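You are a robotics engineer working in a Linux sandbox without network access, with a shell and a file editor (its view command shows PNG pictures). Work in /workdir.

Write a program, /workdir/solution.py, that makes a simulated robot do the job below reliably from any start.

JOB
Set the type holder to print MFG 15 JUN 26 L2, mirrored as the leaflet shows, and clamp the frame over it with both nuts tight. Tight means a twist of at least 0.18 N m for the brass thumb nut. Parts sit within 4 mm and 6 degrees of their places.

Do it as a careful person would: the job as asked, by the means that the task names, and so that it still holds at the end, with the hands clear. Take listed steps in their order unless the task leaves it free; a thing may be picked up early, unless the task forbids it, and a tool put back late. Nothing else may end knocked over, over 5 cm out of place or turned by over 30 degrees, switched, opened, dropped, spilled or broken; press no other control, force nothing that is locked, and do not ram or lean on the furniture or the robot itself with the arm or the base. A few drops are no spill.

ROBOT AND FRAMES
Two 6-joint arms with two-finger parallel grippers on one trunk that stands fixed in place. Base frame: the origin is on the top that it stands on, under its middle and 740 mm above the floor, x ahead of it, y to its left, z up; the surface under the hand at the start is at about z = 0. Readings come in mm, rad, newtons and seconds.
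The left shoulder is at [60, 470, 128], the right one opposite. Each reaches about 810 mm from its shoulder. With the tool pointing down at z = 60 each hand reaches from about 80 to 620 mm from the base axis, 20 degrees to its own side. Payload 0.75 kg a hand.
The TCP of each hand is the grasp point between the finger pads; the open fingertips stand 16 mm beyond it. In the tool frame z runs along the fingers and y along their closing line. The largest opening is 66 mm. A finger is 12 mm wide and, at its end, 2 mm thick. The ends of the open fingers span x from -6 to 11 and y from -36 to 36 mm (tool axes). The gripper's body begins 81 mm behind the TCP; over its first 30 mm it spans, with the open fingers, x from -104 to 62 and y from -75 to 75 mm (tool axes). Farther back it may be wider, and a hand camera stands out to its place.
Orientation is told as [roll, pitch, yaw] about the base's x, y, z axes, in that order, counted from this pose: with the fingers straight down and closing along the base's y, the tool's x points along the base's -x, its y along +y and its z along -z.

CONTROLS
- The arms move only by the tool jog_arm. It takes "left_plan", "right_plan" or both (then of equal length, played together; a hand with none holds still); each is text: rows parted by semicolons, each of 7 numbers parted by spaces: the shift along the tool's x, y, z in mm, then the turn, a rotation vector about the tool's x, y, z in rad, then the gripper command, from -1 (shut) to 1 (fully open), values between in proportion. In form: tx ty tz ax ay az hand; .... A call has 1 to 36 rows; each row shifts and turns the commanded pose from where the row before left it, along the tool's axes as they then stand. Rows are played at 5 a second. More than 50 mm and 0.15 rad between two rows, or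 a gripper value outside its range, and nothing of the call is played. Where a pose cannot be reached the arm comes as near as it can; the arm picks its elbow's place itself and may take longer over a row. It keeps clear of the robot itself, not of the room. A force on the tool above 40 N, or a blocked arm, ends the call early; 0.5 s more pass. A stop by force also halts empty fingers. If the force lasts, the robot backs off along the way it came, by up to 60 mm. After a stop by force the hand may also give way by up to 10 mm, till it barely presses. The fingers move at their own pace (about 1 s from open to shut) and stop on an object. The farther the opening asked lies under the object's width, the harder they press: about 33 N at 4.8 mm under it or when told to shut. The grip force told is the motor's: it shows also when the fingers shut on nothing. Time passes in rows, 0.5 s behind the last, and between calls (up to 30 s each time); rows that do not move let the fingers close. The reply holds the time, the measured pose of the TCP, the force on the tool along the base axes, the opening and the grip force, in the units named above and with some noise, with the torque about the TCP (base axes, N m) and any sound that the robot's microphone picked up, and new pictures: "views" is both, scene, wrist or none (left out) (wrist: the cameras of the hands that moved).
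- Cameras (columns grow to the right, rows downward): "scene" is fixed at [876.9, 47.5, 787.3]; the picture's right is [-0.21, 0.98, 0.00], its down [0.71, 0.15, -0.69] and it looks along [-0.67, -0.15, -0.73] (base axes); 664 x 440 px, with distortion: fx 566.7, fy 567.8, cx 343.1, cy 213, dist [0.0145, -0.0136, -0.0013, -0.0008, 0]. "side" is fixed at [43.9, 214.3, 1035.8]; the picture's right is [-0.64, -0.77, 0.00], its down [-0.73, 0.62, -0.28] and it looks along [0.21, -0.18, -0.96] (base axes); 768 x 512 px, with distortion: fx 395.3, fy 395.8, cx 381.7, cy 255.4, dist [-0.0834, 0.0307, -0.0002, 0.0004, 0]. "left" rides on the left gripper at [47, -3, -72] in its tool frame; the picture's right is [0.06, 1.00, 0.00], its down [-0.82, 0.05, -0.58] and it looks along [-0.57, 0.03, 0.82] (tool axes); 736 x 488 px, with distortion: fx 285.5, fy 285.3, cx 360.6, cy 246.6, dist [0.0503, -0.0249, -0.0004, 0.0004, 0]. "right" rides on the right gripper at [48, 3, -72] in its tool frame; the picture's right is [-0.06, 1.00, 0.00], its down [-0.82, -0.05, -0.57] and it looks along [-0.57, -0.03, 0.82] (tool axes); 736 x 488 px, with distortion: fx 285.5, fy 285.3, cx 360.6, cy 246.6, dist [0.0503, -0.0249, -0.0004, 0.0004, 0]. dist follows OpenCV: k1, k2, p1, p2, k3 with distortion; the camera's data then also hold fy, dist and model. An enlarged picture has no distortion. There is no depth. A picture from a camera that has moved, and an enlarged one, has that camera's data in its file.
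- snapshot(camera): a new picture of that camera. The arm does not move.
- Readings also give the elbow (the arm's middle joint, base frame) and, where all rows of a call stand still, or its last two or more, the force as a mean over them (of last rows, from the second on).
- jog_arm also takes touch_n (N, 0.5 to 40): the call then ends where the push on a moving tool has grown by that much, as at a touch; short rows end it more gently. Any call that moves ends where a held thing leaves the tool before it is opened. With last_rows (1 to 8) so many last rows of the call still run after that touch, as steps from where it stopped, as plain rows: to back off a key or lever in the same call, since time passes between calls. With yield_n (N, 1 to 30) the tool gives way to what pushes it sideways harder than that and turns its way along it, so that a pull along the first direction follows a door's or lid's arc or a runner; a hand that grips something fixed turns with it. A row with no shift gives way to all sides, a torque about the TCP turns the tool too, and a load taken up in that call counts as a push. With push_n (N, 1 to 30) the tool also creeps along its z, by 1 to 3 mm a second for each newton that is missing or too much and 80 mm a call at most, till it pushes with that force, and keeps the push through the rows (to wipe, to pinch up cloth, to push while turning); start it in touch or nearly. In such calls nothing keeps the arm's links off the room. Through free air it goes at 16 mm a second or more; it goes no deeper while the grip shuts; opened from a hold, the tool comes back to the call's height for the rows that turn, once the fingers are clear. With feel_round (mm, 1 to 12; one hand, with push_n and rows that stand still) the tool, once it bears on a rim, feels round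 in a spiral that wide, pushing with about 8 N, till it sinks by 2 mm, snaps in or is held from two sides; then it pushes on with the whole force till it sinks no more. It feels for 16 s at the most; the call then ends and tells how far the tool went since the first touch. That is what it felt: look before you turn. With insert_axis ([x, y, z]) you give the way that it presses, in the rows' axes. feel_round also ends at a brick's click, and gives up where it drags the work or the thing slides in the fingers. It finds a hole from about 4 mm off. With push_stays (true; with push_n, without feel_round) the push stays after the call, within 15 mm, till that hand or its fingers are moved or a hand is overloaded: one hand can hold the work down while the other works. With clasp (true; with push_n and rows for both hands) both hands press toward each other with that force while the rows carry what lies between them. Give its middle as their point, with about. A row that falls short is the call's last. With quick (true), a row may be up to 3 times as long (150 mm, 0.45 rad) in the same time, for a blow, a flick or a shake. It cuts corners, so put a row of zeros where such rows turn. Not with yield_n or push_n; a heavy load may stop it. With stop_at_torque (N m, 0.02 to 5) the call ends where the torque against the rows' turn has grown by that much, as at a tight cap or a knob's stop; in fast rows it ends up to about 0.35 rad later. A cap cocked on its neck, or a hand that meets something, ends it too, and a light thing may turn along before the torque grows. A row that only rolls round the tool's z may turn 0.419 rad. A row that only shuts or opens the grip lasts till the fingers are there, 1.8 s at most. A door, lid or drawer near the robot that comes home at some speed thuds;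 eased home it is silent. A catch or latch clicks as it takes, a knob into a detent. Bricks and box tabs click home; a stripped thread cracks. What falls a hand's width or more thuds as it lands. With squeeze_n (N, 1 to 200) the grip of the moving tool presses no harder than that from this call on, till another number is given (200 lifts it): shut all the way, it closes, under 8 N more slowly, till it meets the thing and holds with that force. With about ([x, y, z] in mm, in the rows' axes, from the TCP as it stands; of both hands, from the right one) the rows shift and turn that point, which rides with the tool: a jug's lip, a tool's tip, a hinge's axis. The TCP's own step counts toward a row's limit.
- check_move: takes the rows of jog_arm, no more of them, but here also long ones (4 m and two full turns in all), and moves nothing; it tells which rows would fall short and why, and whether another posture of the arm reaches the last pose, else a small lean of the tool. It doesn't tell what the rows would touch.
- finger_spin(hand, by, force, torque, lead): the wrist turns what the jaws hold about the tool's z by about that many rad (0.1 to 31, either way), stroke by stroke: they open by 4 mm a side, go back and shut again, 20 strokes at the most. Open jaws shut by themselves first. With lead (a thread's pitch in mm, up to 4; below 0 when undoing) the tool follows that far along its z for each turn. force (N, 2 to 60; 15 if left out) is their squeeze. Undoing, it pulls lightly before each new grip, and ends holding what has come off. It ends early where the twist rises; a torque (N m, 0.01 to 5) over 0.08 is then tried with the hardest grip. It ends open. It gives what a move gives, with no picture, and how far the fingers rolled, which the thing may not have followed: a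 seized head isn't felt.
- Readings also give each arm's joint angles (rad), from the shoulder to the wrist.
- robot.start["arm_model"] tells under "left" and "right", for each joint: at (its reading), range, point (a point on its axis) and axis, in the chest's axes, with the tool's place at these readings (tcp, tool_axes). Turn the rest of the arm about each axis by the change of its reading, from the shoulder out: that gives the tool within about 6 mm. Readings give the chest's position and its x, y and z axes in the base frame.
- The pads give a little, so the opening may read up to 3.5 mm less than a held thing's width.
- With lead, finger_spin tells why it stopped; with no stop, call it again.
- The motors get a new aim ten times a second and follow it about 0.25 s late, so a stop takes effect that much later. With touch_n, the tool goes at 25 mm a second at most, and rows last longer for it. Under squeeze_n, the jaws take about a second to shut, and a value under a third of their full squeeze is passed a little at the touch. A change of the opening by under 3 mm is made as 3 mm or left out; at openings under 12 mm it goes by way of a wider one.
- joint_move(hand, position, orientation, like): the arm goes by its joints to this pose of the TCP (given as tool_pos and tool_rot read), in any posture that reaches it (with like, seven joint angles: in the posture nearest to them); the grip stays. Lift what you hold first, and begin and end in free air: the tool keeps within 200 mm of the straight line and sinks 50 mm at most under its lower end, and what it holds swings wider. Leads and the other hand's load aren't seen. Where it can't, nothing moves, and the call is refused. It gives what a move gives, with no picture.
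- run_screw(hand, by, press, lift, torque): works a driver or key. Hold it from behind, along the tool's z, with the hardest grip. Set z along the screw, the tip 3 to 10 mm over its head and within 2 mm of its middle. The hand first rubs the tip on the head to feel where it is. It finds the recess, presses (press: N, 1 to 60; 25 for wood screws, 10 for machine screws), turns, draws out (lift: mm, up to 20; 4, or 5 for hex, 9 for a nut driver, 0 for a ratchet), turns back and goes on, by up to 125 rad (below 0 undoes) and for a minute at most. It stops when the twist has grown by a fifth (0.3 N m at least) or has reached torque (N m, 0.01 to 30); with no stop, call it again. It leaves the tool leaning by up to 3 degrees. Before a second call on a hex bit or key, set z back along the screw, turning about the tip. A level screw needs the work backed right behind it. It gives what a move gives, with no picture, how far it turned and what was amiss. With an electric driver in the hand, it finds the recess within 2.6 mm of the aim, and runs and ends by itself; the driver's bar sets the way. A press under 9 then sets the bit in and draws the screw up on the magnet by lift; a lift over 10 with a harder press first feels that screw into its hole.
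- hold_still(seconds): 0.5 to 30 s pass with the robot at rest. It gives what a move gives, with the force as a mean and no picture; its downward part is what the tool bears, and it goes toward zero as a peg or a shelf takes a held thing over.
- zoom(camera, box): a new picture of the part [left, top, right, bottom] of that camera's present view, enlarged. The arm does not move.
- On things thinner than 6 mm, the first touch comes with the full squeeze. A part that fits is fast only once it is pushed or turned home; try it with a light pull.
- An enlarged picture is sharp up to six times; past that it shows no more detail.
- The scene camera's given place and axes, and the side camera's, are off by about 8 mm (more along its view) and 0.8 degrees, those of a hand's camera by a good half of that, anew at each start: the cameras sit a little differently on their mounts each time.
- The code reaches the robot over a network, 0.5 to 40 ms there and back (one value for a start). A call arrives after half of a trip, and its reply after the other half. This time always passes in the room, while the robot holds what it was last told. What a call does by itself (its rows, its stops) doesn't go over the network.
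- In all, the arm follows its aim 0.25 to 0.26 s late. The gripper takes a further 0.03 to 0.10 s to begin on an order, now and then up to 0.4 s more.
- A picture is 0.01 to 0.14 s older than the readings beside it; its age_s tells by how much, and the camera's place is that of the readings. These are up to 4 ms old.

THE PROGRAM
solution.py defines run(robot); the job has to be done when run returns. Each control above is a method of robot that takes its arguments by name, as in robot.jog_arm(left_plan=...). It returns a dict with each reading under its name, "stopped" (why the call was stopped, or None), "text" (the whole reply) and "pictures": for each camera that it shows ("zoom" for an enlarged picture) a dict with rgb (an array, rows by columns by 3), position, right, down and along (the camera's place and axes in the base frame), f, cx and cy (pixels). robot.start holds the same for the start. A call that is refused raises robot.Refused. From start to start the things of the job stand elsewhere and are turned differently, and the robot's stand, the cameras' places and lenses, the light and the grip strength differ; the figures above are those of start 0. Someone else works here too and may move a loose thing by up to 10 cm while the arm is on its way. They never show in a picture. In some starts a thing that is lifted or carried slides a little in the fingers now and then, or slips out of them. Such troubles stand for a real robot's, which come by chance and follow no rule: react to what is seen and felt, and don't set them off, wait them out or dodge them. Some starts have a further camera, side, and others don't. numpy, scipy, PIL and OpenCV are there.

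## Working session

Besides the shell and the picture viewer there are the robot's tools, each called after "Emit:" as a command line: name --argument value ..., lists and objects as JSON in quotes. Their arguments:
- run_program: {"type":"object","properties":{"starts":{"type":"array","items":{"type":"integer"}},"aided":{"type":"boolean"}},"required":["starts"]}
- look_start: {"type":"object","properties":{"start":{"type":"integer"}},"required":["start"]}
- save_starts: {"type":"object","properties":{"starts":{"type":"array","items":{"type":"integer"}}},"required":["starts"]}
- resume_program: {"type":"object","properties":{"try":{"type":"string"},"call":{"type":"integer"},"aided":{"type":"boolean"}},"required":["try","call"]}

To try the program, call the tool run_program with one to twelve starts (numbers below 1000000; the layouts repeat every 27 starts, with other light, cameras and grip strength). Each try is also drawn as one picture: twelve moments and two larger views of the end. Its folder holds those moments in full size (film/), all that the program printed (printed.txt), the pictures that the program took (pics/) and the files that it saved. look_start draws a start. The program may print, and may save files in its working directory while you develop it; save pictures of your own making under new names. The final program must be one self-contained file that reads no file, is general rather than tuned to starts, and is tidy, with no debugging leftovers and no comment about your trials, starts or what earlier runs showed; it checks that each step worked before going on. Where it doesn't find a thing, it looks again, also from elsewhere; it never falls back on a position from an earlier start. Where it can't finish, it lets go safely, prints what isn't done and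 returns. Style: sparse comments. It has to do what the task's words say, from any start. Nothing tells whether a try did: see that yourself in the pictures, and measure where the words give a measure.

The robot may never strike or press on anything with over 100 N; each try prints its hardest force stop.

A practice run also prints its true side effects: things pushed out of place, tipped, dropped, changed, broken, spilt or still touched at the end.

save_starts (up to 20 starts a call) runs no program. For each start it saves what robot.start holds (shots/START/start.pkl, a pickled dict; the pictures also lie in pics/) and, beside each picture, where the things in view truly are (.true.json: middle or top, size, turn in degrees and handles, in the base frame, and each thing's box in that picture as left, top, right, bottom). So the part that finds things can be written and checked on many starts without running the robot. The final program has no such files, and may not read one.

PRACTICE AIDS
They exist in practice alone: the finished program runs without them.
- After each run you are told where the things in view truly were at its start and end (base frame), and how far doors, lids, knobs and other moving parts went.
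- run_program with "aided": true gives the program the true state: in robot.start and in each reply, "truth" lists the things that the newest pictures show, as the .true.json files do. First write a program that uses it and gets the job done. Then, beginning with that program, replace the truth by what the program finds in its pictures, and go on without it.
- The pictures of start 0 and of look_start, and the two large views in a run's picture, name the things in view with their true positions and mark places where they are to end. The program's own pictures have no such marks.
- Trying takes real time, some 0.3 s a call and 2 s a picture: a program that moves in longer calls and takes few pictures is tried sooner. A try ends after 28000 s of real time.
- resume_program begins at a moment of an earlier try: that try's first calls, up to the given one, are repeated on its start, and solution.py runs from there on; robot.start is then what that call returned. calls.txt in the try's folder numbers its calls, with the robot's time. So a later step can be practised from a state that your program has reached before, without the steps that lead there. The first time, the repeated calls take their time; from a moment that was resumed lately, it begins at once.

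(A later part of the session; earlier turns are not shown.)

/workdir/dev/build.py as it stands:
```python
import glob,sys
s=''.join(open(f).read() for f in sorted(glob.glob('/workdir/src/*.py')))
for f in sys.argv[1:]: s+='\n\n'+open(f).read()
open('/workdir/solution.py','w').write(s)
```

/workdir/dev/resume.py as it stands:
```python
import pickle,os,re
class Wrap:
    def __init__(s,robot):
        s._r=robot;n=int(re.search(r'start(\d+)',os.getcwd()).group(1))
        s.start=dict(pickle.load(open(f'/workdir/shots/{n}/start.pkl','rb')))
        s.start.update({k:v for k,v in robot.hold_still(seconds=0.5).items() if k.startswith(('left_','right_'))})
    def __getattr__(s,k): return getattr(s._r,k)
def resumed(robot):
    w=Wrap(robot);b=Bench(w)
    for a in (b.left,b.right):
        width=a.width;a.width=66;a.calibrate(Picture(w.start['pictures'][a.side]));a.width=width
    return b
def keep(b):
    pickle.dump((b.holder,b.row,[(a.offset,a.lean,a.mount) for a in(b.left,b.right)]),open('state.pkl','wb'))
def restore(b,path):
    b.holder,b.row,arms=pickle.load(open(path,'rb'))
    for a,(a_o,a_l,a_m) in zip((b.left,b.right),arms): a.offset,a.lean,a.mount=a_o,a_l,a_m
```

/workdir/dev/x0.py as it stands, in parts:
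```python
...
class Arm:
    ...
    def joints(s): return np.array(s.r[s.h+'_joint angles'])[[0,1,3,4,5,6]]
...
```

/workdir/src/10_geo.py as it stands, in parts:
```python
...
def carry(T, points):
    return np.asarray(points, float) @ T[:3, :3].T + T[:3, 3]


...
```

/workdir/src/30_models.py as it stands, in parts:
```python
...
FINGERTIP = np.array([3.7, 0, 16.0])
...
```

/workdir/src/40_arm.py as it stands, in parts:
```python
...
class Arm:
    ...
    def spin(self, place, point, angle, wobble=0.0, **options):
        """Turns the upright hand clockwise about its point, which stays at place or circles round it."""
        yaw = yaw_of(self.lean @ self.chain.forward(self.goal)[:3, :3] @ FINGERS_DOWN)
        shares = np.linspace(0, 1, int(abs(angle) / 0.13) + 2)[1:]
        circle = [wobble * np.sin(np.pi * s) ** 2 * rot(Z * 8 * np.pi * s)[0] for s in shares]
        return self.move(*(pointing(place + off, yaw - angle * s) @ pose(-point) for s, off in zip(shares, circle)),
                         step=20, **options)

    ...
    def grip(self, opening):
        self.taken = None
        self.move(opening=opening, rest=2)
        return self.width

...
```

Emit:
run_program --starts '[7,9,14,19,22,26,33,12]'

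```text
start 7: the program ran to its end; ended at 2130 s after 898 calls; force stops 0; side effects: none; picture: runs/027_start7/film.png
truly, at the start (base frame, mm): mfg type middle [176.0, 286.0, 19.0], turned -57.0 degrees; figure one type middle [115.0, 176.0, 19.0], turned -57.0 degrees; figure five type middle [193.0, 158.0, 19.0], turned -57.0 degrees; june type middle [97.0, 303.0, 19.0], turned -57.0 degrees; figure two type middle [51.0, 273.0, 19.0], turned -57.0 degrees; figure six type middle [240.0, 189.0, 19.0], turned -57.0 degrees; letter l type middle [129.0, 255.0, 19.0], turned -57.0 degrees; figure two type middle [208.0, 238.0, 19.0], turned -57.0 degrees; clamp frame middle [262.0, -355.0, 17.0], turned -90.0 degrees; brass thumb nut middle [127.0, -199.0, 6.0], turned 169.0 degrees; brass thumb nut middle [38.0, -216.0, 6.0], turned 31.0 degrees; leaflet middle [513.0, -34.0, 133.0], turned -81.0 degrees; exp type middle [147.0, 127.0, 19.0], turned -57.0 degrees; july type middle [161.0, 207.0, 19.0], turned -57.0 degrees; figure three type middle [144.0, 334.0, 19.0], turned -57.0 degrees; type case middle [145.0, 231.0, 6.0], turned -57.0 degrees
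truly, at the end (base frame, mm): mfg type middle [235.0, -111.0, 39.0], turned -90.0 degrees; figure one type middle [235.0, -86.0, 39.0], turned -90.0 degrees; figure five type middle [235.0, -72.0, 39.0], turned -90.0 degrees; june type middle [235.0, -47.0, 39.0], turned -90.0 degrees; figure two type middle [235.0, 20.0, 39.0], turned -90.0 degrees; figure six type middle [235.0, -8.0, 39.0], turned -90.0 degrees; letter l type middle [235.0, 6.0, 39.0], turned -90.0 degrees; figure two type middle [235.0, -22.0, 39.0], turned -90.0 degrees; clamp frame middle [235.0, -50.0, 39.0], turned -90.0 degrees; brass thumb nut middle [127.0, -199.0, 6.0], turned 169.0 degrees; brass thumb nut middle [235.0, -162.0, 47.0], turned 96.0 degrees; frame rest middle [262.0, -355.0, 7.0], turned -90.0 degrees; figure three type middle [144.0, 334.0, 19.0], turned -57.0 degrees; july type middle [161.0, 207.0, 19.0], turned -57.0 degrees; type case middle [145.0, 231.0, 6.0], turned -57.0 degrees; figure seven type middle [83.0, 224.0, 19.0], turned -57.0 degrees
spin<run_down SLIP [ 217. -151.   66.]
779 spin<run_down SLIP [ 213. -154.   64.]
792 spin<run_down SLIP [ 242. -152.   66.]
846 spin<run_down SLIP [ 217. -150.   66.]
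881 spin<run_down SLIP [ 218. -150.   66.]
894 spin<run_down SLIP [ 218. -150.   66.]
904 spin<run_down SLIP [ 211. -156.   64.]
916 spin<run_down SLIP [ 218. -150.   67.]
928 spin<run_down SLIP [ 218. -150.   66.]
967 spin<run_down SLIP [ 250. -175.   63.]
982 spin<run_down SLIP [ 221. -148.   66.]
731/1001  the nut didn't get tight
1030 spin<run_down SLIP [ 227. -158.   68.]
1043 spin<run_down SLIP [ 229. -147.   66.]
1080 spin<run_down SLIP [ 218. -150.   66.]
1094 spin<run_down SLIP [ 228. -147.   67.]
1114 spin<run_down SLIP [ 218. -158.   64.]
1131 spin<run_down SLIP [ 231. -147.   66.]
1144 spin<run_down SLIP [ 220. -149.   65.]
1157 spin<run_down SLIP [ 232. -147.   67.]
1170 spin<run_down SLIP [ 220. -149.   65.]
1204 spin<run_down SLIP [ 213. -153.   64.]
1215 spin<run_down SLIP [ 224. -147.   66.]
1228 spin<run_down SLIP [ 232. -147.   67.]
1240 spin<run_down SLIP [ 212. -155.   64.]
1273 spin<run_down SLIP [ 215. -151.   63.]
731/1292  the nut didn't get tight
1323 spin<run_down SLIP [ 235. -148.   66.]
1337 spin<run_down SLIP [ 236. -148.   67.]
1370 spin<run_down SLIP [ 233. -157.   68.]
1384 spin<run_down SLIP [ 235. -155.   68.]
1453 spin<run_down SLIP [ 250. -176.   64.]
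1519 spin<run_down SLIP [ 234. -156.   68.]
1534 spin<run_down SLIP [ 233. -156.   68.]
1570 spin<run_down SLIP [ 213. -154.   64.]
1579 spin<run_down SLIP [ 213. -154.   63.]
731/1619  the nut didn't get tight
1647 spin<run_down SLIP [ 238. -148.   66.]
1676 spin<run_down SLIP [ 213. -153.   63.]
1686 spin<run_down SLIP [ 223. -148.   66.]
1740 spin<run_down SLIP [ 222. -148.   66.]
1753 spin<run_down SLIP [ 215. -152.   64.]
1789 spin<run_down SLIP [ 222. -148.   67.]
1801 spin<run_down SLIP [ 213. -153.   64.]
731/1848  the nut didn't get tight
1879 spin<run_down SLIP [ 223. -148.   67.]
1933 spin<run_down SLIP [ 219. -149.   65.]
1947 spin<run_down SLIP [ 243. -153.   67.]
1960 spin<run_down SLIP [ 223. -148.   67.]
1972 spin<run_down SLIP [ 213. -154.   65.]
2008 spin<run_down SLIP [ 243. -153.   68.]
2019 spin<run_down SLIP [ 212. -155.   64.]
2080 spin<run_down SLIP [ 235. -157.   68.]
2091 spin<run_down SLIP [ 213. -154.   64.]
2103 spin<run_down SLIP [ 239. -149.   66.]
731/2123  the nut didn't get tight
Stopped: the nut didn't get tight. Not done: tightening the right nut, tightening the left nut.

start 9: the program ran to its end; ended at 954 s after 548 calls; force stops 0; side effects: none; picture: runs/027_start9/film.png
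truly, at the start (base frame, mm): mfg type middle [398.0, 330.0, 19.0], turned -83.0 degrees; figure one type middle [294.0, 258.0, 19.0], turned -83.0 degrees; figure five type middle [357.0, 208.0, 19.0], turned -83.0 degrees; june type middle [335.0, 380.0, 19.0], turned -83.0 degrees; figure two type middle [280.0, 373.0, 19.0], turned -83.0 degrees; figure six type middle [413.0, 215.0, 19.0], turned -83.0 degrees; letter l type middle [342.0, 323.0, 19.0], turned -83.0 degrees; figure two type middle [405.0, 272.0, 19.0], turned -83.0 degrees; clamp frame middle [320.0, -342.0, 17.0], turned -99.0 degrees; brass thumb nut middle [296.0, -181.0, 6.0], turned -73.0 degrees; brass thumb nut middle [159.0, -371.0, 6.0], turned -125.0 degrees; july type middle [350.0, 265.0, 19.0], turned -83.0 degrees; exp type middle [302.0, 201.0, 19.0], turned -83.0 degrees; type case middle [346.0, 294.0, 6.0], turned -83.0 degrees; figure seven type middle [287.0, 316.0, 19.0], turned -83.0 degrees; figure three type middle [391.0, 387.0, 19.0], turned -83.0 degrees
truly, at the end (base frame, mm): mfg type middle [285.0, -61.0, 39.0], turned -90.0 degrees; figure one type middle [285.0, -36.0, 39.0], turned -90.0 degrees; figure five type middle [285.0, -22.0, 39.0], turned -90.0 degrees; june type middle [285.0, 3.0, 39.0], turned -90.0 degrees; figure two type middle [285.0, 70.0, 39.0], turned -90.0 degrees; figure six type middle [285.0, 42.0, 39.0], turned -90.0 degrees; letter l type middle [285.0, 56.0, 39.0], turned -90.0 degrees; figure two type middle [285.0, 28.0, 39.0], turned -90.0 degrees; clamp frame middle [285.0, -1.0, 39.0], turned -90.0 degrees; brass thumb nut middle [285.0, 112.0, 47.0], turned -99.0 degrees; brass thumb nut middle [285.0, -112.0, 47.0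], turned 0.0 degrees; figure seven type middle [287.0, 316.0, 19.0], turned -83.0 degrees; frame rest middle [321.0, -342.0, 7.0], turned -99.0 degrees; july type middle [350.0, 265.0, 19.0], turned -83.0 degrees; type case middle [346.0, 294.0, 6.0], turned -83.0 degrees; exp type middle [302.0, 201.0, 19.0], turned -83.0 degrees
23/4  MFG isn't where it was
40/4  MFG wasn't seen clearly
669/664  the nut isn't where it was

start 14: the program ran to its end; ended at 1182 s after 678 calls; force stops 0; side effects: none; picture: runs/027_start14/film.png
truly, at the start (base frame, mm): mfg type middle [292.0, 306.0, 19.0], turned -80.0 degrees; figure one type middle [191.0, 229.0, 19.0], turned -80.0 degrees; figure five type middle [256.0, 182.0, 19.0], turned -80.0 degrees; june type middle [227.0, 353.0, 19.0], turned -80.0 degrees; figure two type middle [172.0, 344.0, 19.0], turned -80.0 degrees; figure six type middle [312.0, 191.0, 19.0], turned -80.0 degrees; letter l type middle [237.0, 296.0, 19.0], turned -80.0 degrees; figure two type middle [302.0, 248.0, 19.0], turned -80.0 degrees; clamp frame middle [240.0, -351.0, 17.0], turned -84.0 degrees; brass thumb nut middle [396.0, -50.0, 6.0], turned 88.0 degrees; brass thumb nut middle [350.0, -10.0, 6.0], turned 83.0 degrees; leaflet middle [539.0, -45.0, 133.0], turned -88.0 degrees; figure three type middle [282.0, 363.0, 19.0], turned -80.0 degrees; exp type middle [201.0, 172.0, 19.0], turned -80.0 degrees; july type middle [247.0, 239.0, 19.0], turned -80.0 degrees; type case middle [242.0, 268.0, 6.0], turned -80.0 degrees
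truly, at the end (base frame, mm): mfg type middle [285.0, -61.0, 39.0], turned -90.0 degrees; figure one type middle [285.0, -36.0, 39.0], turned -90.0 degrees; figure five type middle [285.0, -22.0, 39.0], turned -90.0 degrees; june type middle [285.0, 3.0, 39.0], turned -90.0 degrees; figure two type middle [285.0, 28.0, 39.0], turned -90.0 degrees; figure six type middle [285.0, 42.0, 39.0], turned -90.0 degrees; letter l type middle [285.0, 56.0, 39.0], turned -90.0 degrees; figure two type middle [285.0, 71.0, 39.0], turned -90.0 degrees; clamp frame middle [285.0, 1.0, 39.0], turned -90.0 degrees; brass thumb nut middle [285.0, -112.0, 47.0], turned 45.0 degrees; brass thumb nut middle [285.0, 112.0, 47.0], turned 61.0 degrees; figure three type middle [282.0, 363.0, 19.0], turned -80.0 degrees; figure seven type middle [182.0, 287.0, 19.0], turned -80.0 degrees; frame rest middle [240.0, -351.0, 7.0], turned -84.0 degrees; july type middle [247.0, 239.0, 19.0], turned -80.0 degrees; type case middle [242.0, 268.0, 6.0], turned -80.0 degrees
312/597  the nut isn't down on the frame
598/732  the nut didn't take on its stud
777 spin<run_down SLIP [273. -96.  62.]
791 spin<run_down SLIP [ 271. -101.   62.]
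798 spin<run_down SLIP [ 271. -101.   61.]
805 spin<run_down SLIP [272. -96.  61.]
814 spin<run_down SLIP [ 272. -100.   63.]
822 spin<run_down SLIP [272. -98.  61.]
830 spin<run_down SLIP [ 271. -101.   62.]
838 spin<run_down SLIP [272. -99.  61.]
598/860  the nut isn't down on the frame
879 spin<run_down SLIP [273. -96.  64.]

start 19: the program ran to its end; ended at 434 s after 351 calls; force stops 0; side effects: none; picture: runs/027_start19/film.png
truly, at the start (base frame, mm): mfg type middle [290.0, 248.0, 19.0], turned -116.0 degrees; figure one type middle [164.0, 245.0, 19.0], turned -116.0 degrees; figure five type middle [189.0, 168.0, 19.0], turned -116.0 degrees; june type middle [265.0, 325.0, 19.0], turned -116.0 degrees; figure two type middle [215.0, 349.0, 19.0], turned -116.0 degrees; figure six type middle [239.0, 144.0, 19.0], turned -116.0 degrees; letter l type middle [240.0, 273.0, 19.0], turned -116.0 degrees; figure two type middle [265.0, 196.0, 19.0], turned -116.0 degrees; clamp frame middle [327.0, -362.0, 17.0], turned -83.0 degrees; brass thumb nut middle [109.0, 0.0, 6.0], turned -96.0 degrees; brass thumb nut middle [192.0, -230.0, 6.0], turned 132.0 degrees; leaflet middle [496.0, 33.0, 133.0], turned -88.0 degrees; figure three type middle [315.0, 300.0, 19.0], turned -116.0 degrees; july type middle [214.0, 220.0, 19.0], turned -116.0 degrees; type case middle [227.0, 247.0, 6.0], turned -116.0 degrees; figure seven type middle [189.0, 297.0, 19.0], turned -116.0 degrees
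truly, at the end (base frame, mm): mfg type middle [235.0, -111.0, 39.0], turned -90.0 degrees; figure one type middle [235.0, -86.0, 39.0], turned -90.0 degrees; figure five type middle [235.0, -49.0, 31.0], turned -91.0 degrees; june type middle [331.0, -351.0, 21.0], turned -84.0 degrees; figure two type middle [235.0, -20.0, 39.0], turned -90.0 degrees; figure six type middle [235.0, -6.0, 39.0], turned -90.0 degrees; letter l type middle [235.0, 8.0, 39.0], turned -90.0 degrees; figure two type middle [235.0, 22.0, 39.0], turned -90.0 degrees; clamp frame middle [331.0, -355.0, 20.0], turned -84.0 degrees; brass thumb nut middle [109.0, 0.0, 6.0], turned -96.0 degrees; brass thumb nut middle [192.0, -230.0, 6.0], turned 132.0 degrees; figure three type middle [315.0, 300.0, 19.0], turned -116.0 degrees; figure seven type middle [189.0, 297.0, 19.0], turned -116.0 degrees; frame rest middle [327.0, -362.0, 7.0], turned -83.0 degrees; july type middle [214.0, 220.0, 19.0], turned -116.0 degrees; type case middle [227.0, 247.0, 6.0], turned -116.0 degrees
364 lay<<genexpr> SLIP [234. -48.  63.]
325/406  the frame isn't in the fingers
407/424  5 isn't seen in the line
407/426  5 isn't seen in the line
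407/427  5 isn't seen in the line
407/428  JUN isn't seen in the line
407/430  5 isn't seen in the line
Stopped: 5 isn't seen in the line. Not done: laying the frame, tightening the right nut, tightening the left nut.

start 22: the program ran to its end; ended at 918 s after 515 calls; force stops 0; side effects: none; picture: runs/027_start22/film.png
truly, at the start (base frame, mm): mfg type middle [363.0, 355.0, 19.0], turned -78.0 degrees; figure one type middle [266.0, 275.0, 19.0], turned -78.0 degrees; figure five type middle [332.0, 230.0, 19.0], turned -78.0 degrees; june type middle [297.0, 400.0, 19.0], turned -78.0 degrees; figure two type middle [242.0, 388.0, 19.0], turned -78.0 degrees; figure six type middle [387.0, 241.0, 19.0], turned -78.0 degrees; letter l type middle [309.0, 343.0, 19.0], turned -78.0 degrees; figure two type middle [375.0, 298.0, 19.0], turned -78.0 degrees; clamp frame middle [314.0, -342.0, 17.0], turned -117.0 degrees; brass thumb nut middle [107.0, -340.0, 6.0], turned 69.0 degrees; brass thumb nut middle [341.0, -84.0, 6.0], turned 177.0 degrees; figure three type middle [351.0, 412.0, 19.0], turned -78.0 degrees; july type middle [321.0, 287.0, 19.0], turned -78.0 degrees; leaflet middle [596.0, -12.0, 133.0], turned -91.0 degrees; type case middle [315.0, 315.0, 6.0], turned -78.0 degrees; figure seven type middle [254.0, 332.0, 19.0], turned -78.0 degrees
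truly, at the end (base frame, mm): mfg type middle [285.0, -61.0, 39.0], turned -90.0 degrees; figure one type middle [285.0, -36.0, 39.0], turned -90.0 degrees; figure five type middle [285.0, -22.0, 39.0], turned -90.0 degrees; june type middle [285.0, 3.0, 39.0], turned -90.0 degrees; figure two type middle [285.0, 28.0, 39.0], turned -90.0 degrees; figure six type middle [285.0, 42.0, 39.0], turned -90.0 degrees; letter l type middle [285.0, 56.0, 39.0], turned -90.0 degrees; figure two type middle [285.0, 71.0, 39.0], turned -90.0 degrees; clamp frame middle [285.0, -1.0, 39.0], turned -90.0 degrees; brass thumb nut middle [285.0, -112.0, 47.0], turned 153.0 degrees; brass thumb nut middle [285.0, 112.0, 47.0], turned 165.0 degrees; figure seven type middle [254.0, 332.0, 19.0], turned -78.0 degrees; july type middle [321.0, 287.0, 19.0], turned -78.0 degrees; frame rest middle [314.0, -342.0, 7.0], turned -117.0 degrees; type case middle [315.0, 315.0, 6.0], turned -78.0 degrees; exp type middle [278.0, 218.0, 19.0], turned -78.0 degrees
304/588  the nut isn't down on the frame

start 26: the program ran to its end; ended at 86 s after 101 calls; force stops 0; side effects: none; picture: runs/027_start26/film.png
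truly, at the start (base frame, mm): mfg type middle [263.0, 264.0, 19.0], turned -91.0 degrees; figure one type middle [149.0, 209.0, 19.0], turned -91.0 degrees; figure five type middle [204.0, 149.0, 19.0], turned -91.0 degrees; june type middle [208.0, 323.0, 19.0], turned -91.0 degrees; figure two type middle [152.0, 325.0, 19.0], turned -91.0 degrees; figure six type middle [260.0, 148.0, 19.0], turned -91.0 degrees; letter l type middle [207.0, 265.0, 19.0], turned -91.0 degrees; figure two type middle [261.0, 206.0, 19.0], turned -91.0 degrees; clamp frame middle [303.0, -351.0, 17.0], turned -107.0 degrees; brass thumb nut middle [82.0, -243.0, 6.0], turned 131.0 degrees; brass thumb nut middle [448.0, -322.0, 6.0], turned -6.0 degrees; leaflet middle [511.0, -56.0, 133.0], turned -93.0 degrees; july type middle [205.0, 207.0, 19.0], turned -91.0 degrees; figure three type middle [264.0, 322.0, 19.0], turned -91.0 degrees; type case middle [206.0, 236.0, 6.0], turned -91.0 degrees; exp type middle [148.0, 151.0, 19.0], turned -91.0 degrees
truly, at the end (base frame, mm): mfg type middle [263.0, 264.0, 19.0], turned -91.0 degrees; figure one type middle [149.0, 209.0, 19.0], turned -91.0 degrees; figure five type middle [204.0, 149.0, 19.0], turned -91.0 degrees; june type middle [208.0, 323.0, 19.0], turned -91.0 degrees; figure two type middle [152.0, 325.0, 19.0], turned -91.0 degrees; figure six type middle [260.0, 148.0, 19.0], turned -91.0 degrees; letter l type middle [207.0, 265.0, 19.0], turned -91.0 degrees; figure two type middle [261.0, 206.0, 19.0], turned -91.0 degrees; clamp frame middle [303.0, -351.0, 17.0], turned -107.0 degrees; brass thumb nut middle [82.0, -243.0, 6.0], turned 131.0 degrees; brass thumb nut middle [448.0, -322.0, 6.0], turned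 -6.0 degrees; figure three type middle [264.0, 322.0, 19.0], turned -91.0 degrees; frame rest middle [303.0, -351.0, 7.0], turned -107.0 degrees; figure seven type middle [151.0, 267.0, 19.0], turned -91.0 degrees; type case middle [206.0, 236.0, 6.0], turned -91.0 degrees; july type middle [205.0, 207.0, 19.0], turned -91.0 degrees
20/3  MFG isn't where it was
32/3  MFG isn't where it was
44/3  MFG isn't where it was
56/3  MFG isn't where it was
68/3  MFG isn't where it was
81/3  MFG isn't where it was
Stopped: MFG isn't where it was. Not done: setting MFG, setting 1, setting 5, setting JUN, setting 2, setting 6, setting L, setting 2, laying the frame, tightening the right nut, tightening the left nut.

start 33: the program ran to its end; ended at 931 s after 550 calls; force stops 0; side effects: none; picture: runs/027_start33/film.png
truly, at the start (base frame, mm): mfg type middle [332.0, 340.0, 19.0], turned -107.0 degrees; figure one type middle [208.0, 317.0, 19.0], turned -107.0 degrees; figure five type middle [244.0, 245.0, 19.0], turned -107.0 degrees; june type middle [295.0, 411.0, 19.0], turned -107.0 degrees; figure two type middle [241.0, 428.0, 19.0], turned -107.0 degrees; figure six type middle [298.0, 229.0, 19.0], turned -107.0 degrees; letter l type middle [278.0, 356.0, 19.0], turned -107.0 degrees; figure two type middle [315.0, 284.0, 19.0], turned -107.0 degrees; clamp frame middle [335.0, -257.0, 17.0], turned -110.0 degrees; brass thumb nut middle [194.0, -76.0, 6.0], turned 152.0 degrees; brass thumb nut middle [152.0, -356.0, 6.0], turned 0.0 degrees; figure three type middle [349.0, 395.0, 19.0], turned -107.0 degrees; july type middle [261.0, 300.0, 19.0], turned -107.0 degrees; leaflet middle [560.0, 23.0, 133.0], turned -83.0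 degrees; figure seven type middle [225.0, 372.0, 19.0], turned -107.0 degrees; type case middle [270.0, 328.0, 6.0], turned -107.0 degrees
truly, at the end (base frame, mm): mfg type middle [285.0, -61.0, 39.0], turned -90.0 degrees; figure one type middle [285.0, -36.0, 39.0], turned -90.0 degrees; figure five type middle [285.0, -22.0, 39.0], turned -90.0 degrees; june type middle [285.0, 3.0, 39.0], turned -90.0 degrees; figure two type middle [285.0, 28.0, 39.0], turned -90.0 degrees; figure six type middle [285.0, 42.0, 39.0], turned -90.0 degrees; letter l type middle [285.0, 56.0, 39.0], turned -90.0 degrees; figure two type middle [285.0, 70.0, 39.0], turned -90.0 degrees; clamp frame middle [285.0, 0.0, 39.0], turned -90.0 degrees; brass thumb nut middle [285.0, 112.0, 47.0], turned 170.0 degrees; brass thumb nut middle [285.0, -112.0, 47.0], turned 135.0 degrees; july type middle [261.0, 300.0, 19.0], turned -107.0 degrees; figure seven type middle [224.0, 372.0, 19.0], turned -107.0 degrees; type case middle [270.0, 328.0, 6.0], turned -107.0 degrees; exp type middle [191.0, 261.0, 19.0], turned -107.0 degrees; figure three type middle [349.0, 395.0, 19.0], turned -107.0 degrees

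start 12: the program ran to its end; ended at 854 s after 471 calls; force stops 0; side effects: none; picture: runs/027_start12/film.png
truly, at the start (base frame, mm): mfg type middle [283.0, 245.0, 19.0], turned -96.0 degrees; figure one type middle [165.0, 199.0, 19.0], turned -96.0 degrees; figure five type middle [215.0, 136.0, 19.0], turned -96.0 degrees; june type middle [233.0, 309.0, 19.0], turned -96.0 degrees; figure two type middle [178.0, 315.0, 19.0], turned -96.0 degrees; figure six type middle [270.0, 130.0, 19.0], turned -96.0 degrees; letter l type middle [227.0, 251.0, 19.0], turned -96.0 degrees; figure two type middle [277.0, 187.0, 19.0], turned -96.0 degrees; clamp frame middle [267.0, -286.0, 17.0], turned -115.0 degrees; brass thumb nut middle [55.0, -181.0, 6.0], turned 65.0 degrees; brass thumb nut middle [301.0, -8.0, 6.0], turned -39.0 degrees; figure three type middle [289.0, 303.0, 19.0], turned -96.0 degrees; leaflet middle [468.0, 30.0, 133.0], turned -92.0 degrees; july type middle [221.0, 193.0, 19.0], turned -96.0 degrees; type case middle [224.0, 222.0, 6.0], turned -96.0 degrees; figure seven type middle [172.0, 257.0, 19.0], turned -96.0 degrees
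truly, at the end (base frame, mm): mfg type middle [185.0, -111.0, 39.0], turned -90.0 degrees; figure one type middle [185.0, -86.0, 39.0], turned -90.0 degrees; figure five type middle [185.0, -72.0, 39.0], turned -90.0 degrees; june type middle [185.0, -47.0, 39.0], turned -90.0 degrees; figure two type middle [185.0, -22.0, 39.0], turned -90.0 degrees; figure six type middle [185.0, -8.0, 39.0], turned -90.0 degrees; letter l type middle [185.0, 6.0, 39.0], turned -90.0 degrees; figure two type middle [185.0, 20.0, 39.0], turned -90.0 degrees; clamp frame middle [184.0, -50.0, 39.0], turned -90.0 degrees; brass thumb nut middle [185.0, -162.0, 47.0], turned 153.0 degrees; brass thumb nut middle [185.0, 62.0, 47.0], turned 116.0 degrees; figure three type middle [289.0, 303.0, 19.0], turned -96.0 degrees; figure seven type middle [172.0, 257.0, 19.0], turned -96.0 degrees; frame rest middle [266.0, -286.0, 7.0], turned -115.0 degrees; type case middle [224.0, 222.0, 6.0], turned -96.0 degrees; july type middle [221.0, 193.0, 19.0], turned -96.0 degrees
```

```bash
cd /workdir; grep -n "spin<run_down\|run_down<" runs/027_start7/log.txt | sed -n 30,62p | sed -e 's/stopped in row/row/; s/; the commanded pose.*M\[/ M[/; s/ stopped.*//' | cut -c1-190; grep -h "torque grew" runs/02[67]_*/log.txt | sed -e 's/.*w\(2[0-9.]*\) STOP stopped in \(row [0-9]*\).* M\(\[[^]]*\]\).*/\1 \2 \3/' | tr '\n' ';'
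```

```text
386:586 r spin<run_down at[ 227.1 -169.2   62. ] miss[1.1 0.2 0. ][ 0.3  0.3 -1. ] F[ 3.8  6.  -2.1] w37.6 
387:588 r run_down<fasten at[ 226.9 -169.8   61.9] miss[ 0.9 -0.4 -0.1][ 0.4  0.4 -0.5] F[ 3.9  6.  -0.1] w24.3 
388:599 r spin<run_down at[ 231.  -172.2   61.7] miss[-0.1 -0.1 -0.3][0.2 0.2 0.1] F[ 4.   3.9 -0.3] w24.7 
389:600 r run_down<fasten at[ 230.2 -171.6   62. ] miss[-0.9  0.5  0. ][ 0.4  0.4 -0.3] F[ 3.9  5.1 -2. ] w37.6 
390:608 r spin<run_down at[ 227.4 -169.    62. ] miss[1.4 0.4 0. ][-0.1 -0.5 -0.4] F[ 3.6  8.3 -1.4] w37.6 
391:610 r run_down<fasten at[ 227.  -169.7   61.7] miss[ 1.  -0.3 -0.3][-0.1 -0.3  0.1] F[3.  8.3 0.4] w24.3 
392:622 r spin<run_down at[ 248.1 -182.3   61.8] miss[ 0.  0. -0.][-0. -0.  0.] F[-0.3  0.4  0.4] w0.0 STOP row 32 (right hand): the held thing left the tool M[0.01, 0.05, -0.04]
393:623 r run_down<fasten at[ 248.1 -182.3   61.8] miss[ 0.  0. -0.][-0.  -0.   0.1] F[0.6 0.8 0.5] w38.0 
394:630 r spin<run_down at[ 225.7 -169.7   61.1] miss[-0.3 -0.4 -0.9][-0.1  0.1  0.2] F[ 3.7  7.6 -1.1] w38.0 
395:631 r run_down<fasten at[ 225.6 -170.1   61.1] miss[-0.4 -0.8 -0.9][-0.1  0.1  0.2] F[2.6 4.3 0.3] w24.3 
396:636 r spin<run_down at[ 216.6 -152.2   63.6] miss[ 0. -0.  0.][-0.  0. -0.] F[0.4 0.8 0.4] w0.0 STOP row 10 (right hand): the held thing left the tool M[-0.08, 0.11, 0.0]
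397:637 r run_down<fasten at[ 216.2 -152.1   63.6] miss[-0.4  0.1  0. ][-0.1 -0.1  0.1] F[0.  0.6 0.6] w38.0 
398:640 r spin<run_down at[ 227.7 -170.2   60.8] miss[ 1.7 -0.6 -1.2][-0.1 -0.1  0.1] F[ 3.4  6.2 -2.6] w38.0 
399:641 r run_down<fasten at[ 227.2 -169.9   60.8] miss[ 1.2 -0.3 -1.2][0.  0.  0.1] F[ 2.8  7.5 -0.5] w24.3 
400:650 r spin<run_down at[ 242.4 -151.9   65.7] miss[ 0.  0. -0.][-0. -0. -0.] F[ 0.4  2.  -1.4] w0.0 STOP row 20 (right hand): the held thing left the tool M[-0.04, 0.07, -0.14]
401:651 r run_down<fasten at[ 242.5 -151.9   65.7] miss[ 0.1  0.  -0. ][-0. -0. -0.] F[ 0.5 -0.1  0.1] w38.0 
402:656 r spin<run_down at[ 225.7 -169.3   61.4] miss[-0.3  0.1 -0.6][-0.1 -0.2  0. ] F[ 3.2  8.3 -1.7] w38.0 
403:657 r run_down<fasten at[ 225.6 -170.    61.2] miss[-0.4 -0.6 -0.8][-0.   0.1  0. ] F[3.3 7.2 0.1] w24.3 
404:664 r spin<run_down at[ 242.1 -151.5   66.3] miss[ 0.  0. -0.][-0. -0. -0.] F[ 0.1  1.6 -1.7] w0.0 STOP row 19 (right hand): the held thing left the tool M[-0.04, 0.08, -0.05]
405:666 r run_down<fasten at[ 242.2 -151.5   66.3] miss[ 0.1  0.  -0. ][-0.  -0.   0.1] F[0.2 0.9 0.4] w38.0 
406:671 r spin<run_down at[ 224.4 -169.3   60.5] miss[-1.6  0.1 -1.5][-0.1  0.1  0.2] F[ 3.3  7.9 -0.3] w38.0 
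407:672 r run_down<fasten at[ 224.6 -170.5   60.7] miss[-1.4 -1.1 -1.3][-0.3  0.2  0.2] F[1.1 3.9 0.4] w24.3 
408:676 r spin<run_down at[ 212.2 -155.8   62.1] miss[-0.  0. -0.][0. 0. 0.] F[-0.5  0.   0.7] w0.0 STOP row 8 (right hand): the held thing left the tool M[-0.04, 0.08, -0.02]
409:677 r run_down<fasten at[ 212.5 -155.9   62.1] miss[ 0.3 -0.1 -0. ][-0.2 -0.2  0.1] F[ 0.9 -0.1  0.1] w38.0 
410:679 r spin<run_down at[ 225.6 -169.9   60.9] miss[-0.4 -0.3 -1.1][-0.   0.3  0. ] F[ 3.8  8.5 -1.1] w38.0 
411:681 r run_down<fasten at[ 225.4 -170.3   61. ] miss[-0.6 -0.7 -1. ][-0.2  0.4  0. ] F[3.  6.5 0.5] w24.3 
412:686 r spin<run_down at[ 226.1 -148.9   63.9] miss[ 0.  0. -0.][0. 0. 0.] F[ 1.  10.8 -1.3] w9.1 STOP row 14 (right hand): the torque grew by the amount asked M[-0.1, 0.08, -0.04]
413:687 r run_down<fasten at[ 227.1 -153.7   63.5] miss[ 1.  -4.8 -0.4][-1.1  0.2 -0.2] F[1.  2.9 1. ] w38.4 
414:689 r spin<run_down at[ 229.8 -169.3   60.1] miss[ 1.9 -3.9 -1.9][-0.6  0.3  0. ] F[ 3.   8.5 -0.7] w38.4 
416:691 r run_down<fasten at[ 227.8 -165.3   61.2] miss[-0.1  0.1 -0.8][ 0.  -0.4  0.1] F[ 2.3  2.4 -1.6] w24.7 
417:693 r spin<run_down at[ 230.3 -165.8   61.9] miss[ 0.2 -0.8 -0.1][ 0.  -0.   0.5] F[-3.2 -7.  -0.3] w24.7 
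418:694 r run_down<fasten at[ 230.2 -165.1   61.6] miss[ 0.1 -0.1 -0.4][ 0.2  0.1 -0.3] F[-1.2 -3.2 -1.5] w37.6 
419:698 r spin<run_down at[ 224.2 -169.5   61.6] miss[-1.8 -0.  -0.4][-0.1 -0.3  0.4] F[ 1.2  3.8 -1.8] w37.6 
24.4 row 21 [0.11, -0.06, -0.22];24.4 row 4 [0.08, -0.04, -0.25];24.4 row 35 [0.08, -0.01, -0.25];24.1 row 3 [0.11, 0.04, -0.25];24.1 row 3 [0.01, -0.1, -0.13];24.1 row 3 [0.04, -0.09, -0.15];24.1 row 4 [0.09, -0.07, -0.17];24.1 row 25 [-0.1, -0.04, -0.18];24.1 row 4 [-0.05, 0.11, -0.11];24.1 row 21 [0.07, -0.07, -0.33];24.1 row 5 [-0.16, 0.11, -0.18];24.1 row 26 [0.05, 0.07, -0.24];24.1 row 4 [0.01, -0.01, -0.24];24.4 row 17 [0.01, -0.1, -0.2];24.2 row 4 [0.02, -0.11, -0.23];24.0 row 24 [-0.15, -0.02, -0.29];24.0 row 4 [-0.16, 0.01, -0.28];24.1 row 35 [-0.04, -0.04, -0.26];24.1 row 3 [0.21, -0.1, -0.24];23.7 row 3 [0.0, -0.07, -0.32];23.7 row 4 [0.04, -0.02, -0.25];24.1 row 4 [-0.01, -0.09, -0.2];24.1 row 4 [0.05, 0.01, -0.28];24.1 row 4 [0.06, -0.04, -0.21];24.1 row 25 [0.12, 0.04, -0.27];24.1 row 4 [0.06, 0.02, -0.21];24.2 row 21 [-0.06, 0.02, -0.3];24.2 row 4 [0.09, -0.13, -0.17];24.2 row 5 [0.05, -0.11, -0.2];23.9 row 5 [-0.02, -0.05, -0.19];24.0 row 3 [0.06, -0.11, -0.24];24.1 row 23 [0.16, 0.05, -0.27];24.1 row 4 [0.2, 0.07, -0.26];24.1 row 17 [-0.17, -0.03, -0.35];24.1 row 4 [-0.14, -0.05, -0.26];24.4 row 23 [-0.11, -0.02, -0.28];23.8 row 3 [-0.02, 0.03, -0.35];686 r spin<run_down at[ 226.1 -148.9   63.9] miss[ 0.  0. -0.][0. 0. 0.] F[ 1.  10.8 -1.3] w9.1 STOP stopped in row 14 (right hand): the torque grew by the amount asked; the commanded pose is now the measured on M[-0.1, 0.08, -0.04] stopped in row 14 (right hand): the torque grew by the amount asked; the commanded pose is now the measured one;24.3 row 11 [-0.11, 0.15, -0.19];1349 r spin<run_down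 at[ 218.9 -149.3   62.5] miss[0. 0. 0.][ 0.  0. -0.] F[-2.6  8.8 -3. ] w7.2 STOP stopped in row 12 (right hand): the torque grew by the amount asked; the commanded pose is now the measured on M[0.14, 0.29, -0.06] stopped in row 12 (right hand): the torque grew by the amount asked; the commanded pose is now the measured one;1658 r spin<run_down at[ 220.1 -149.1   62.7] miss[ 0.  0. -0.][0. 0. 0.] F[ 0.4  8.9 -2.6] w9.1 STOP stopped in row 12 (right hand): the torque grew by the amount asked; the commanded pose is now the measured on M[-0.01, 0.04, -0.03] stopped in row 12 (right hand): the torque grew by the amount asked; the commanded pose is now the measured one;1720 r spin<run_down at[ 220.2 -149.1   64.3] miss[ 0.  0. -0.][0. 0. 0.] F[ 0.2  8.3 -1.7] w8.4 STOP stopped in row 12 (right hand): the torque grew by the amount asked; the commanded pose is now the measured on M[-0.06, 0.03, -0.04] stopped in row 12 (right hand): the torque grew by the amount asked; the commanded pose is now the measured one;1811 r spin<run_down at[ 219.4 -148.7   63.8] miss[0. 0. 0.][ 0. -0. -0.] F[-3.7  4.8 -0.7] w1.9 STOP stopped in row 12 (right hand): the torque grew by the amount asked; the commanded pose is now the measured on M[0.08, -0.08, -0.11] stopped in row 12 (right hand): the torque grew by the amount asked; the commanded pose is now the measured one;1830 r spin<run_down at[ 220.  -148.9   64. ] miss[-0.  0. -0.][0. 0. 0.] F[-4.5  1.9 -0.9] w6.8 STOP stopped in row 12 (right hand): the torque grew by the amount asked; the commanded pose is now the measured on M[-0.21, 0.11, -0.19] stopped in row 12 (right hand): the torque grew by the amount asked; the commanded pose is now the measured one;1848 r spin<run_down at[ 220.6 -148.5   62.7] miss[ 0.  0. -0.][ 0. -0.  0.] F[-1.6  8.2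 -2. ] w7.2 STOP stopped in row 12 (right hand): the torque grew by the amount asked; the commanded pose is now the measured on M[-0.09, 0.25, -0.08] stopped in row 12 (right hand): the torque grew by the amount asked; the commanded pose is now the measured one;1914 r spin<run_down at[ 218.1 -149.6   63.8] miss[ 0. -0. -0.][-0. -0. -0.] F[-0.5  8.2  0.5] w0.0 STOP stopped in row 12 (right hand): the torque grew by the amount asked; the commanded pose is now the measured on M[0.09, -0.16, -0.13] stopped in row 12 (right hand): the torque grew by the amount asked; the commanded pose is now the measured one;2115 r spin<run_down at[ 218.  -149.5   63.1] miss[-0. -0. -0.][-0.  0.  0.] F[-1.8  4.7  0.5] w0.0 STOP stopped in row 12 (right hand): the torque grew by the amount asked; the commanded pose is now the measured on M[-0.04, -0.29, -0.08] stopped in row 12 (right hand): the torque grew by the amount asked; the commanded pose is now the measured one;24.2 row 20 [-0.15, 0.01, -0.24];24.2 row 4 [-0.15, 0.05, -0.19];24.4 row 23 [-0.13, -0.07, -0.27];24.2 row 3 [-0.15, -0.09, -0.19];
```

```bash
cd /workdir; sed -n '/## fasten/,$p' runs/027_start14/log.txt | grep -n "STOP\|gap\|!!!\|start_thread\|held " | grep -v "settle\|sight" | sed -e 's/stopped in row/row/; s/; the commanded pose.*M\[/ M[/; s/ stopped.*//' | cut -c1-170 | head -60; grep "nut_gap s" runs/027_start22/log.txt | cut -c1-150
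```

```text
22:   fit105 check_held<check_held s0.75 n52 d[-0.4 -0.8  0.5][-0.  -0.3 -0. ] e[0.2 0.1 0.2] H:[ 53.7 108.1 -14.7] [-0.2 -0.4 90.3]
23:   held [3.7 0.8 6. ] [ 0.1  0.3 -0. ]
24:390 r travel<start_thread at[ 264.6 -109.   121.4] miss[0.2 0.5 4.4][ 0.7 -0.6 -0.1] F[ 5.6  9.2 -0.2] w24.1 
25:   fit106 check_held<check_held s0.72 n49 d[-0.2  0.1 -0. ][-0.1  0.2 -0. ] e[0.2 0.1 0.2] H:[111.5 -22.1  79.4] [  1.1  -0.3 105. ]
26:   held [3.5 0.8 6. ] [-0.1 -0.2  0. ]
30:   fit109 start_thread<<genexpr> s0.75 n18 d[ 0.4 -0.4 -0. ][-0. -0.  0.] e[0.  0.1 0.3] H:[112.4  -0.4  14. ] [-0. -0.  0.]
34:398 r start_thread<<genexpr> at[ 286.6 -109.5   65.4] miss[-0.1  0.1  3.4][ 0.6 -0.2 -0. ] F[-0.2  1.   3.7] w24.1 
35:406 r spin<start_thread at[ 290.1 -113.1   62.6] miss[-0.1  0.8  0.6][ 0.4 -0.1  0.4] F[ 6.   7.5 -3.2] w24.1 
36:408 r start_thread<<genexpr> at[ 290.5 -113.7   64. ] miss[  0.3   0.3 -11. ][-0.2  0.1 -0. ] F[  4.6   3.  -23.1] w24.1 
37:409 r start_thread<<genexpr> at[ 290.3 -113.6   64. ] miss[ 0.1  0.3 -1. ][ 0.2 -0.2  0.1] F[5.8 8.8 2.8] w24.1 
74:586 r spin<run_down at[ 294.7 -116.7   62.4] miss[0. 0. 0.][0. 0. 0.] F[-1.  -2.1  0.2] w24.1 STOP row 35 (right hand): the torque grew by the amount asked M[-0.04, -0
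78:590 r spin<run_down at[ 291.9 -112.4   60. ] miss[-0.  0.  0.][-0.  0. -0.] F[-2.2 -3.1  0.1] w24.1 STOP row 3 (right hand): the torque grew by the amount asked M[0.21
81:597 r travel<nut_gap at[ 255.5 -110.7  126.7] miss[ 0.3 -0.4  1.7][ 0.1 -0.6 -0.2] F[ 4.9  7.5 -1.4] w38.1 
83:   fit111 find_nuts<nut_gap s0.54 n57 d[-0.1 -1.1 -2.2][-0.  0.  0.] e[0.3 0.1 0.5] H:[111.3   2.   16.8] [-0.  -0.  90.1]
84:gap 4.427012238792116
86:!!! the nut isn't down on the frame
89:599 r travel<nut_gap at[ 255.6 -110.8  125.3] miss[ 0.5 -0.5  0.3][0.2 0.4 0.6] F[4.1 9.1 0.3] w38.1 
91:   fit113 find_nuts<nut_gap s0.46 n48 d[ 0.7 -1.1 -3.2][-0.  0. -0.] e[0.3 0.1 0.5] H:[111.1   2.4  15.8] [-0.   0.  90.1]
92:gap None
112:   fit123 check_held<check_held s0.75 n53 d[-0.2 -0.9 -0.2][-0.6  0.5 -0. ] e[0.2 0.1 0.3] H:[  9.4  66.4 -12.2] [-0.9  0.2 90. ]
113:   held [4.3 0.9 7.4] [-0.6 -0.5 -0. ]
114:624 r travel<start_thread at[ 265.2 -109.7  122.4] miss[ 1.2 -0.4  4. ][ 0.7 -0.4  0.4] F[ 5.6  9.  -0.8] w24.4 
115:   fit124 check_held<check_held s0.75 n54 d[ 0.1 -0.  -0.1][-0.2  0.1  0. ] e[0.2 0.2 0.2] H:[112.2 -20.5  78.9] [-0.2  0.2 90.6]
116:   held [4.4 0.9 7.5] [-0.2 -0.1 -0. ]
120:   fit127 start_thread<<genexpr> s0.33 n8 d[ 0.5 -1.7  0. ][ 0. -0.  0.] e[0.1 0.1 0.3] H:[112.5  -1.7  14. ] [ 0. -0.  0.]
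127:635 r start_thread<<genexpr> at[ 284.7 -109.5   70. ] miss[-1.2 -0.2  6.5][ 0.3 -0.4  0.2] F[ 0.4  1.4 13.1] w24.1 
128:642 r spin<start_thread at[ 290.1 -114.5   69.6] miss[0.1 0.2 6.1][ 0.7 -0.3  0.3] F[6.2 7.3 3.1] w24.1 
129:644 r start_thread<<genexpr> at[ 288.4 -116.    75.8] miss[-1.5 -1.  -0.7][-0.2  0.3 -0.1] F[-0.3 -0.5 -5.8] w24.1 
130:653 r travel<start_thread at[ 265.  -110.1  119. ] miss[ 1.  -0.8  0.6][ 0.  -0.6  0.1] F[ 5.5  9.  -1.2] w24.1 
131:   fit128 check_held<check_held s0.68 n48 d[-0.1 -0.   0.2][0.3 0.2 0. ] e[0.2 0.1 0.2] H:[112.7 -20.9  75.9] [-0.4 -0.1 90.4]
132:   held [4.2 0.9 7.2] [ 0.3 -0.2  0. ]
137:   fit131 start_thread<<genexpr> s0.38 n9 d[ 0.3 -2.6  0. ][-0.  0.  0.] e[0.1 0.1 0.3] H:[112.3  -2.6  14. ] [-0.  0.  0.]
144:665 r start_thread<<genexpr> at[ 284.9 -108.9   69.5] miss[-1.3  0.5  6.4][0.3 0.1 0.2] F[-0.4 -2.2 12.5] w24.1 
145:673 r spin<start_thread at[ 291.6 -110.    69.1] miss[1.5 4.4 6. ][ 1.1 -0.5  0.4] F[6.8 9.3 3.2] w24.1 
146:675 r start_thread<<genexpr> at[ 288.9 -114.9   73. ] miss[-1.1 -0.1 -3. ][-0.6  0.3  0. ] F[ 2.7  3.9 -3.1] w24.1 
147:684 r travel<start_thread at[ 265.8 -110.   119.7] miss[ 1.7 -0.7  1.3][ 0.4 -0.3  0.1] F[ 5.3  8.6 -0.8] w24.1 
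148:   fit132 check_held<check_held s0.73 n52 d[-0.2  0.1  0.2][ 0.7  0.3 -0. ] e[0.2 0.1 0.3] H:[112.5 -20.3  76.5] [-0.1  0.9 90.3]
149:   held [4.1 0.8 7.2] [ 0.7 -0.3  0. ]
154:   fit135 start_thread<<genexpr> s0.33 n8 d[ 0.3 -2.1  0. ][-0. -0. -0.] e[0.1 0.2 0.3] H:[112.3  -2.1  14. ] [-0. -0. -0.]
159:693 r start_thread<<genexpr> at[ 286.7 -110.1   69.6] miss[ 0.4 -0.5  6.4][ 0.3 -0.2 -0.1] F[-0.9  2.4 14.9] w24.1 
160:701 r spin<start_thread at[ 291.7 -113.2   69.2] miss[1.5 1.2 6. ][ 0.8 -0.5 -0.2] F[4.3 6.4 5.2] w24.1 
161:703 r start_thread<<genexpr> at[ 289.4 -115.1   74.5] miss[-0.7 -0.5 -1.7][-0.2  0.3 -0.2] F[-0.3  0.4 -4.9] w24.1 
162:712 r travel<start_thread at[ 264.9 -110.6  118.9] miss[ 0.9 -1.2  0.5][ 0.1 -0.5  0. ] F[ 4.6  8.5 -1. ] w24.1 
163:   fit136 check_held<check_held s0.74 n52 d[-0.1  0.3  0.6][0.6 0.8 0. ] e[0.2 0.1 0.3] H:[112.9 -21.   76.1] [-0.6  0.8 90.3]
164:   held [4.2 0.6 6.9] [ 0.6 -0.8  0. ]
168:   fit139 start_thread<<genexpr> s0.50 n12 d[-0.8 -1.1  0. ][ 0. -0. -0.] e[0.1 0.2 0.3] H:[111.2  -1.1  14. ] [ 0. -0. -0.]
175:723 r start_thread<<genexpr> at[ 286.2 -109.    68.8] miss[-0.   0.7  6. ][ 0.1 -0.3 -0.1] F[ 1.   0.6 11.4] w24.1 
176:730 r spin<start_thread at[ 285.1 -109.    68.5] miss[-5.2  5.3  5.7][ 0.7 -0.2  0.4] F[3.2 8.  3.6] w24.1 
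177:732 r start_thread<<genexpr> at[ 289.3 -113.8   74.5] miss[-1.   0.7 -1.3][-0.3 -0.  -0.1] F[-0.3  0.3 -5.4] w24.1 
179:!!! the nut didn't take on its stud
191:760 r travel<nut_gap at[ 256.9 -113.2  126.7] miss[ 1.8 -2.9  1.7][0. 0. 0.] F[ 5.7  9.6 -0.1] w44.0 
193:   fit141 find_nuts<nut_gap s0.61 n63 d[ 0.2 -1.1 -3.2][-0.  0.  0.] e[0.2 0.1 0.5] H:[111.3   2.3  15.8] [-0.1 -0.  90.1]
194:gap 4.137709684077521
202:777 r spin<run_down at[272.6 -96.   61.7] miss[-0.  0. -0.][ 0. -0.  0.] F[1.  3.5 0.2] w0.0 STOP row 7 (right hand): the held thing left the tool M[-0.11, 0.04, -0.0
206:783 r spin<run_down at[ 281.9 -107.3   61.1] miss[0. 0. 0.][ 0.  0. -0.] F[-1.   1.3  0.6] w23.7 STOP row 3 (right hand): the torque grew by the amount asked M[0.0, -
211:791 r spin<run_down at[ 270.8 -101.4   61.6] miss[-0.  0. -0.][ 0.  0. -0.] F[1.8 3.6 0.6] w0.0 STOP row 6 (right hand): the held thing left the tool M[-0.09, -0.02, 
215:798 r spin<run_down at[ 271.  -100.7   60.9] miss[ 0.  0. -0.][-0. -0. -0.] F[-0.5 -0.3 -0.1] w0.0 STOP row 6 (right hand): the held thing left the tool M[0.11, -0.02
219:805 r spin<run_down at[272.4 -96.5  61. ] miss[0. 0. 0.][0. 0. 0.] F[ 0.3 -0.1  1. ] w0.0 STOP row 7 (right hand): the held thing left the tool M[-0.13, 0.0, -0.05]
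224:814 r spin<run_down at[ 271.6 -100.3   62.7] miss[ 0.  0. -0.][0. 0. 0.] F[-0.7  0.2 -0.5] w0.0 STOP row 6 (right hand): the held thing left the tool M[0.11, 0.02, -0
228:822 r spin<run_down at[271.7 -98.   60.9] miss[ 0.  0. -0.][-0. -0. -0.] F[-1.4 -0.5  0.9] w0.0 STOP row 7 (right hand): the held thing left the tool M[-0.12, 0.02, -
   fit111 sight_holder<nut_gap s0.64 n279 d[ 0.1 -1.1 -0.5][-0.1  0.4 -0.1] e[0.3 0.6 0.5] 
   fit112 find_nuts<nut_gap s0.49 n49 d[ 0.9 -1.5 -3.7][-0.  0. -0.] e[0.3 0.1 0.5] H:[111.5   1.4  15.3] [-0.   0.  90.5]
   fit113 find_nuts<nut_gap s0.26 n18 d[3.  2.3 3.3][ 0. -0.  0.] e[1.7 0.3 2.6] H:[85.7 28.5 22.3] [ 0.   0.  90.5]
   fit114 sight_holder<nut_gap s0.65 n267 d[ 0.4 -1.3 -1.3][ 0.7  0.3 -0.1] e[0.4 0.5 0.6] 
   fit115 find_nuts<nut_gap s0.52 n51 d[ 0.6 -1.4 -2.9][0. 0. 0.] e[0.3 0.1 0.5] H:[111.4   1.9  16.1] [ 0.   0.  90.5]
   fit116 find_nuts<nut_gap s0.27 n20 d[3.2 2.3 4.4][-0. -0. -0.] e[1.6 0.2 2.5] H:[85.7 28.3 23.4] [-0.  -0.  90.5]
   fit117 sight_holder<nut_gap s0.63 n275 d[-0.4  1.4  1.4][-0.7 -0.3  0.2] e[0.3 0.6 0.5] 
   fit118 find_nuts<nut_gap s0.52 n51 d[ 1.1 -1.4 -3.6][ 0.   0.1 -0. ] e[0.4 0.1 0.6] H:[111.6   1.2  15.4] [-0.   0.1 90.5]
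   fit119 find_nuts<nut_gap s0.23 n17 d[3.2 1.4 4. ][ 0. -0. -0.] e[1.9 0.3 2.7] H:[87.2 27.7 23. ] [ 0.  -0.  90.5]
   fit135 sight_holder<nut_gap s0.90 n334 d[0.2 1.9 0.8][ 0.2 -0.   0.4] e[0.4 0.4 0.5] 
   fit136 find_nuts<nut_gap s0.56 n58 d[-0.2 -1.3 -1.8][-0.1  0.1  0. ] e[0.3 0.1 0.4] H:[-112.     0.6   17.2] [-0.1 -0.  90.5]
```

```bash
cd /workdir; awk '$2>597 && $2<623' runs/027_start7/calls.txt; cp runs/027_start7/state8.pkl tmp/s7.pkl; cat > dev/e7.py <<'E'
def run(robot):
    b=resumed(robot);restore(b,'/workdir/tmp/s7.pkl');a=b.right
    a.opening=38
    P=a.pose;place=carry(P,FINGERTIP);print(place)
    def nut():
        r=robot.snapshot(camera='right')
        t=r['truth'];t=t['things'] if isinstance(t,dict) else t
        return [x for x in t if 'nut' in x['name'] and x['centre'][2]>30]
    print(nut())
    def st(tag):
        n=nut();print(tag,f"q6 {a.joints[5]:.3f} tip {carry(a.pose,FINGERTIP)-place} M {a.reply['right_moment'][2]} w {a.width} ff {a.reply['right_finger_force']}",n[0]['yaw'] if n else None)
    a.spin(place,FINGERTIP,0.3);st('free')
    a.spin(place,FINGERTIP,0.1);st('free')
    a.spin(place,FINGERTIP,-0.4);st('back')
    a.grip(0);st('grip')
    a.spin(place,FINGERTIP,2.0);st('2')
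    for k in range(26):
        a.spin(place,FINGERTIP,0.1);st(k)
        if a.width<20:break
E
python3 dev/build.py dev/resume.py dev/e7.py dev/debug.py
```

```text
398 598.9 s jog_arm
399 600.4 s jog_arm
400 608.2 s jog_arm
401 609.5 s jog_arm
402 621.6 s jog_arm
403 622.9 s jog_arm
```

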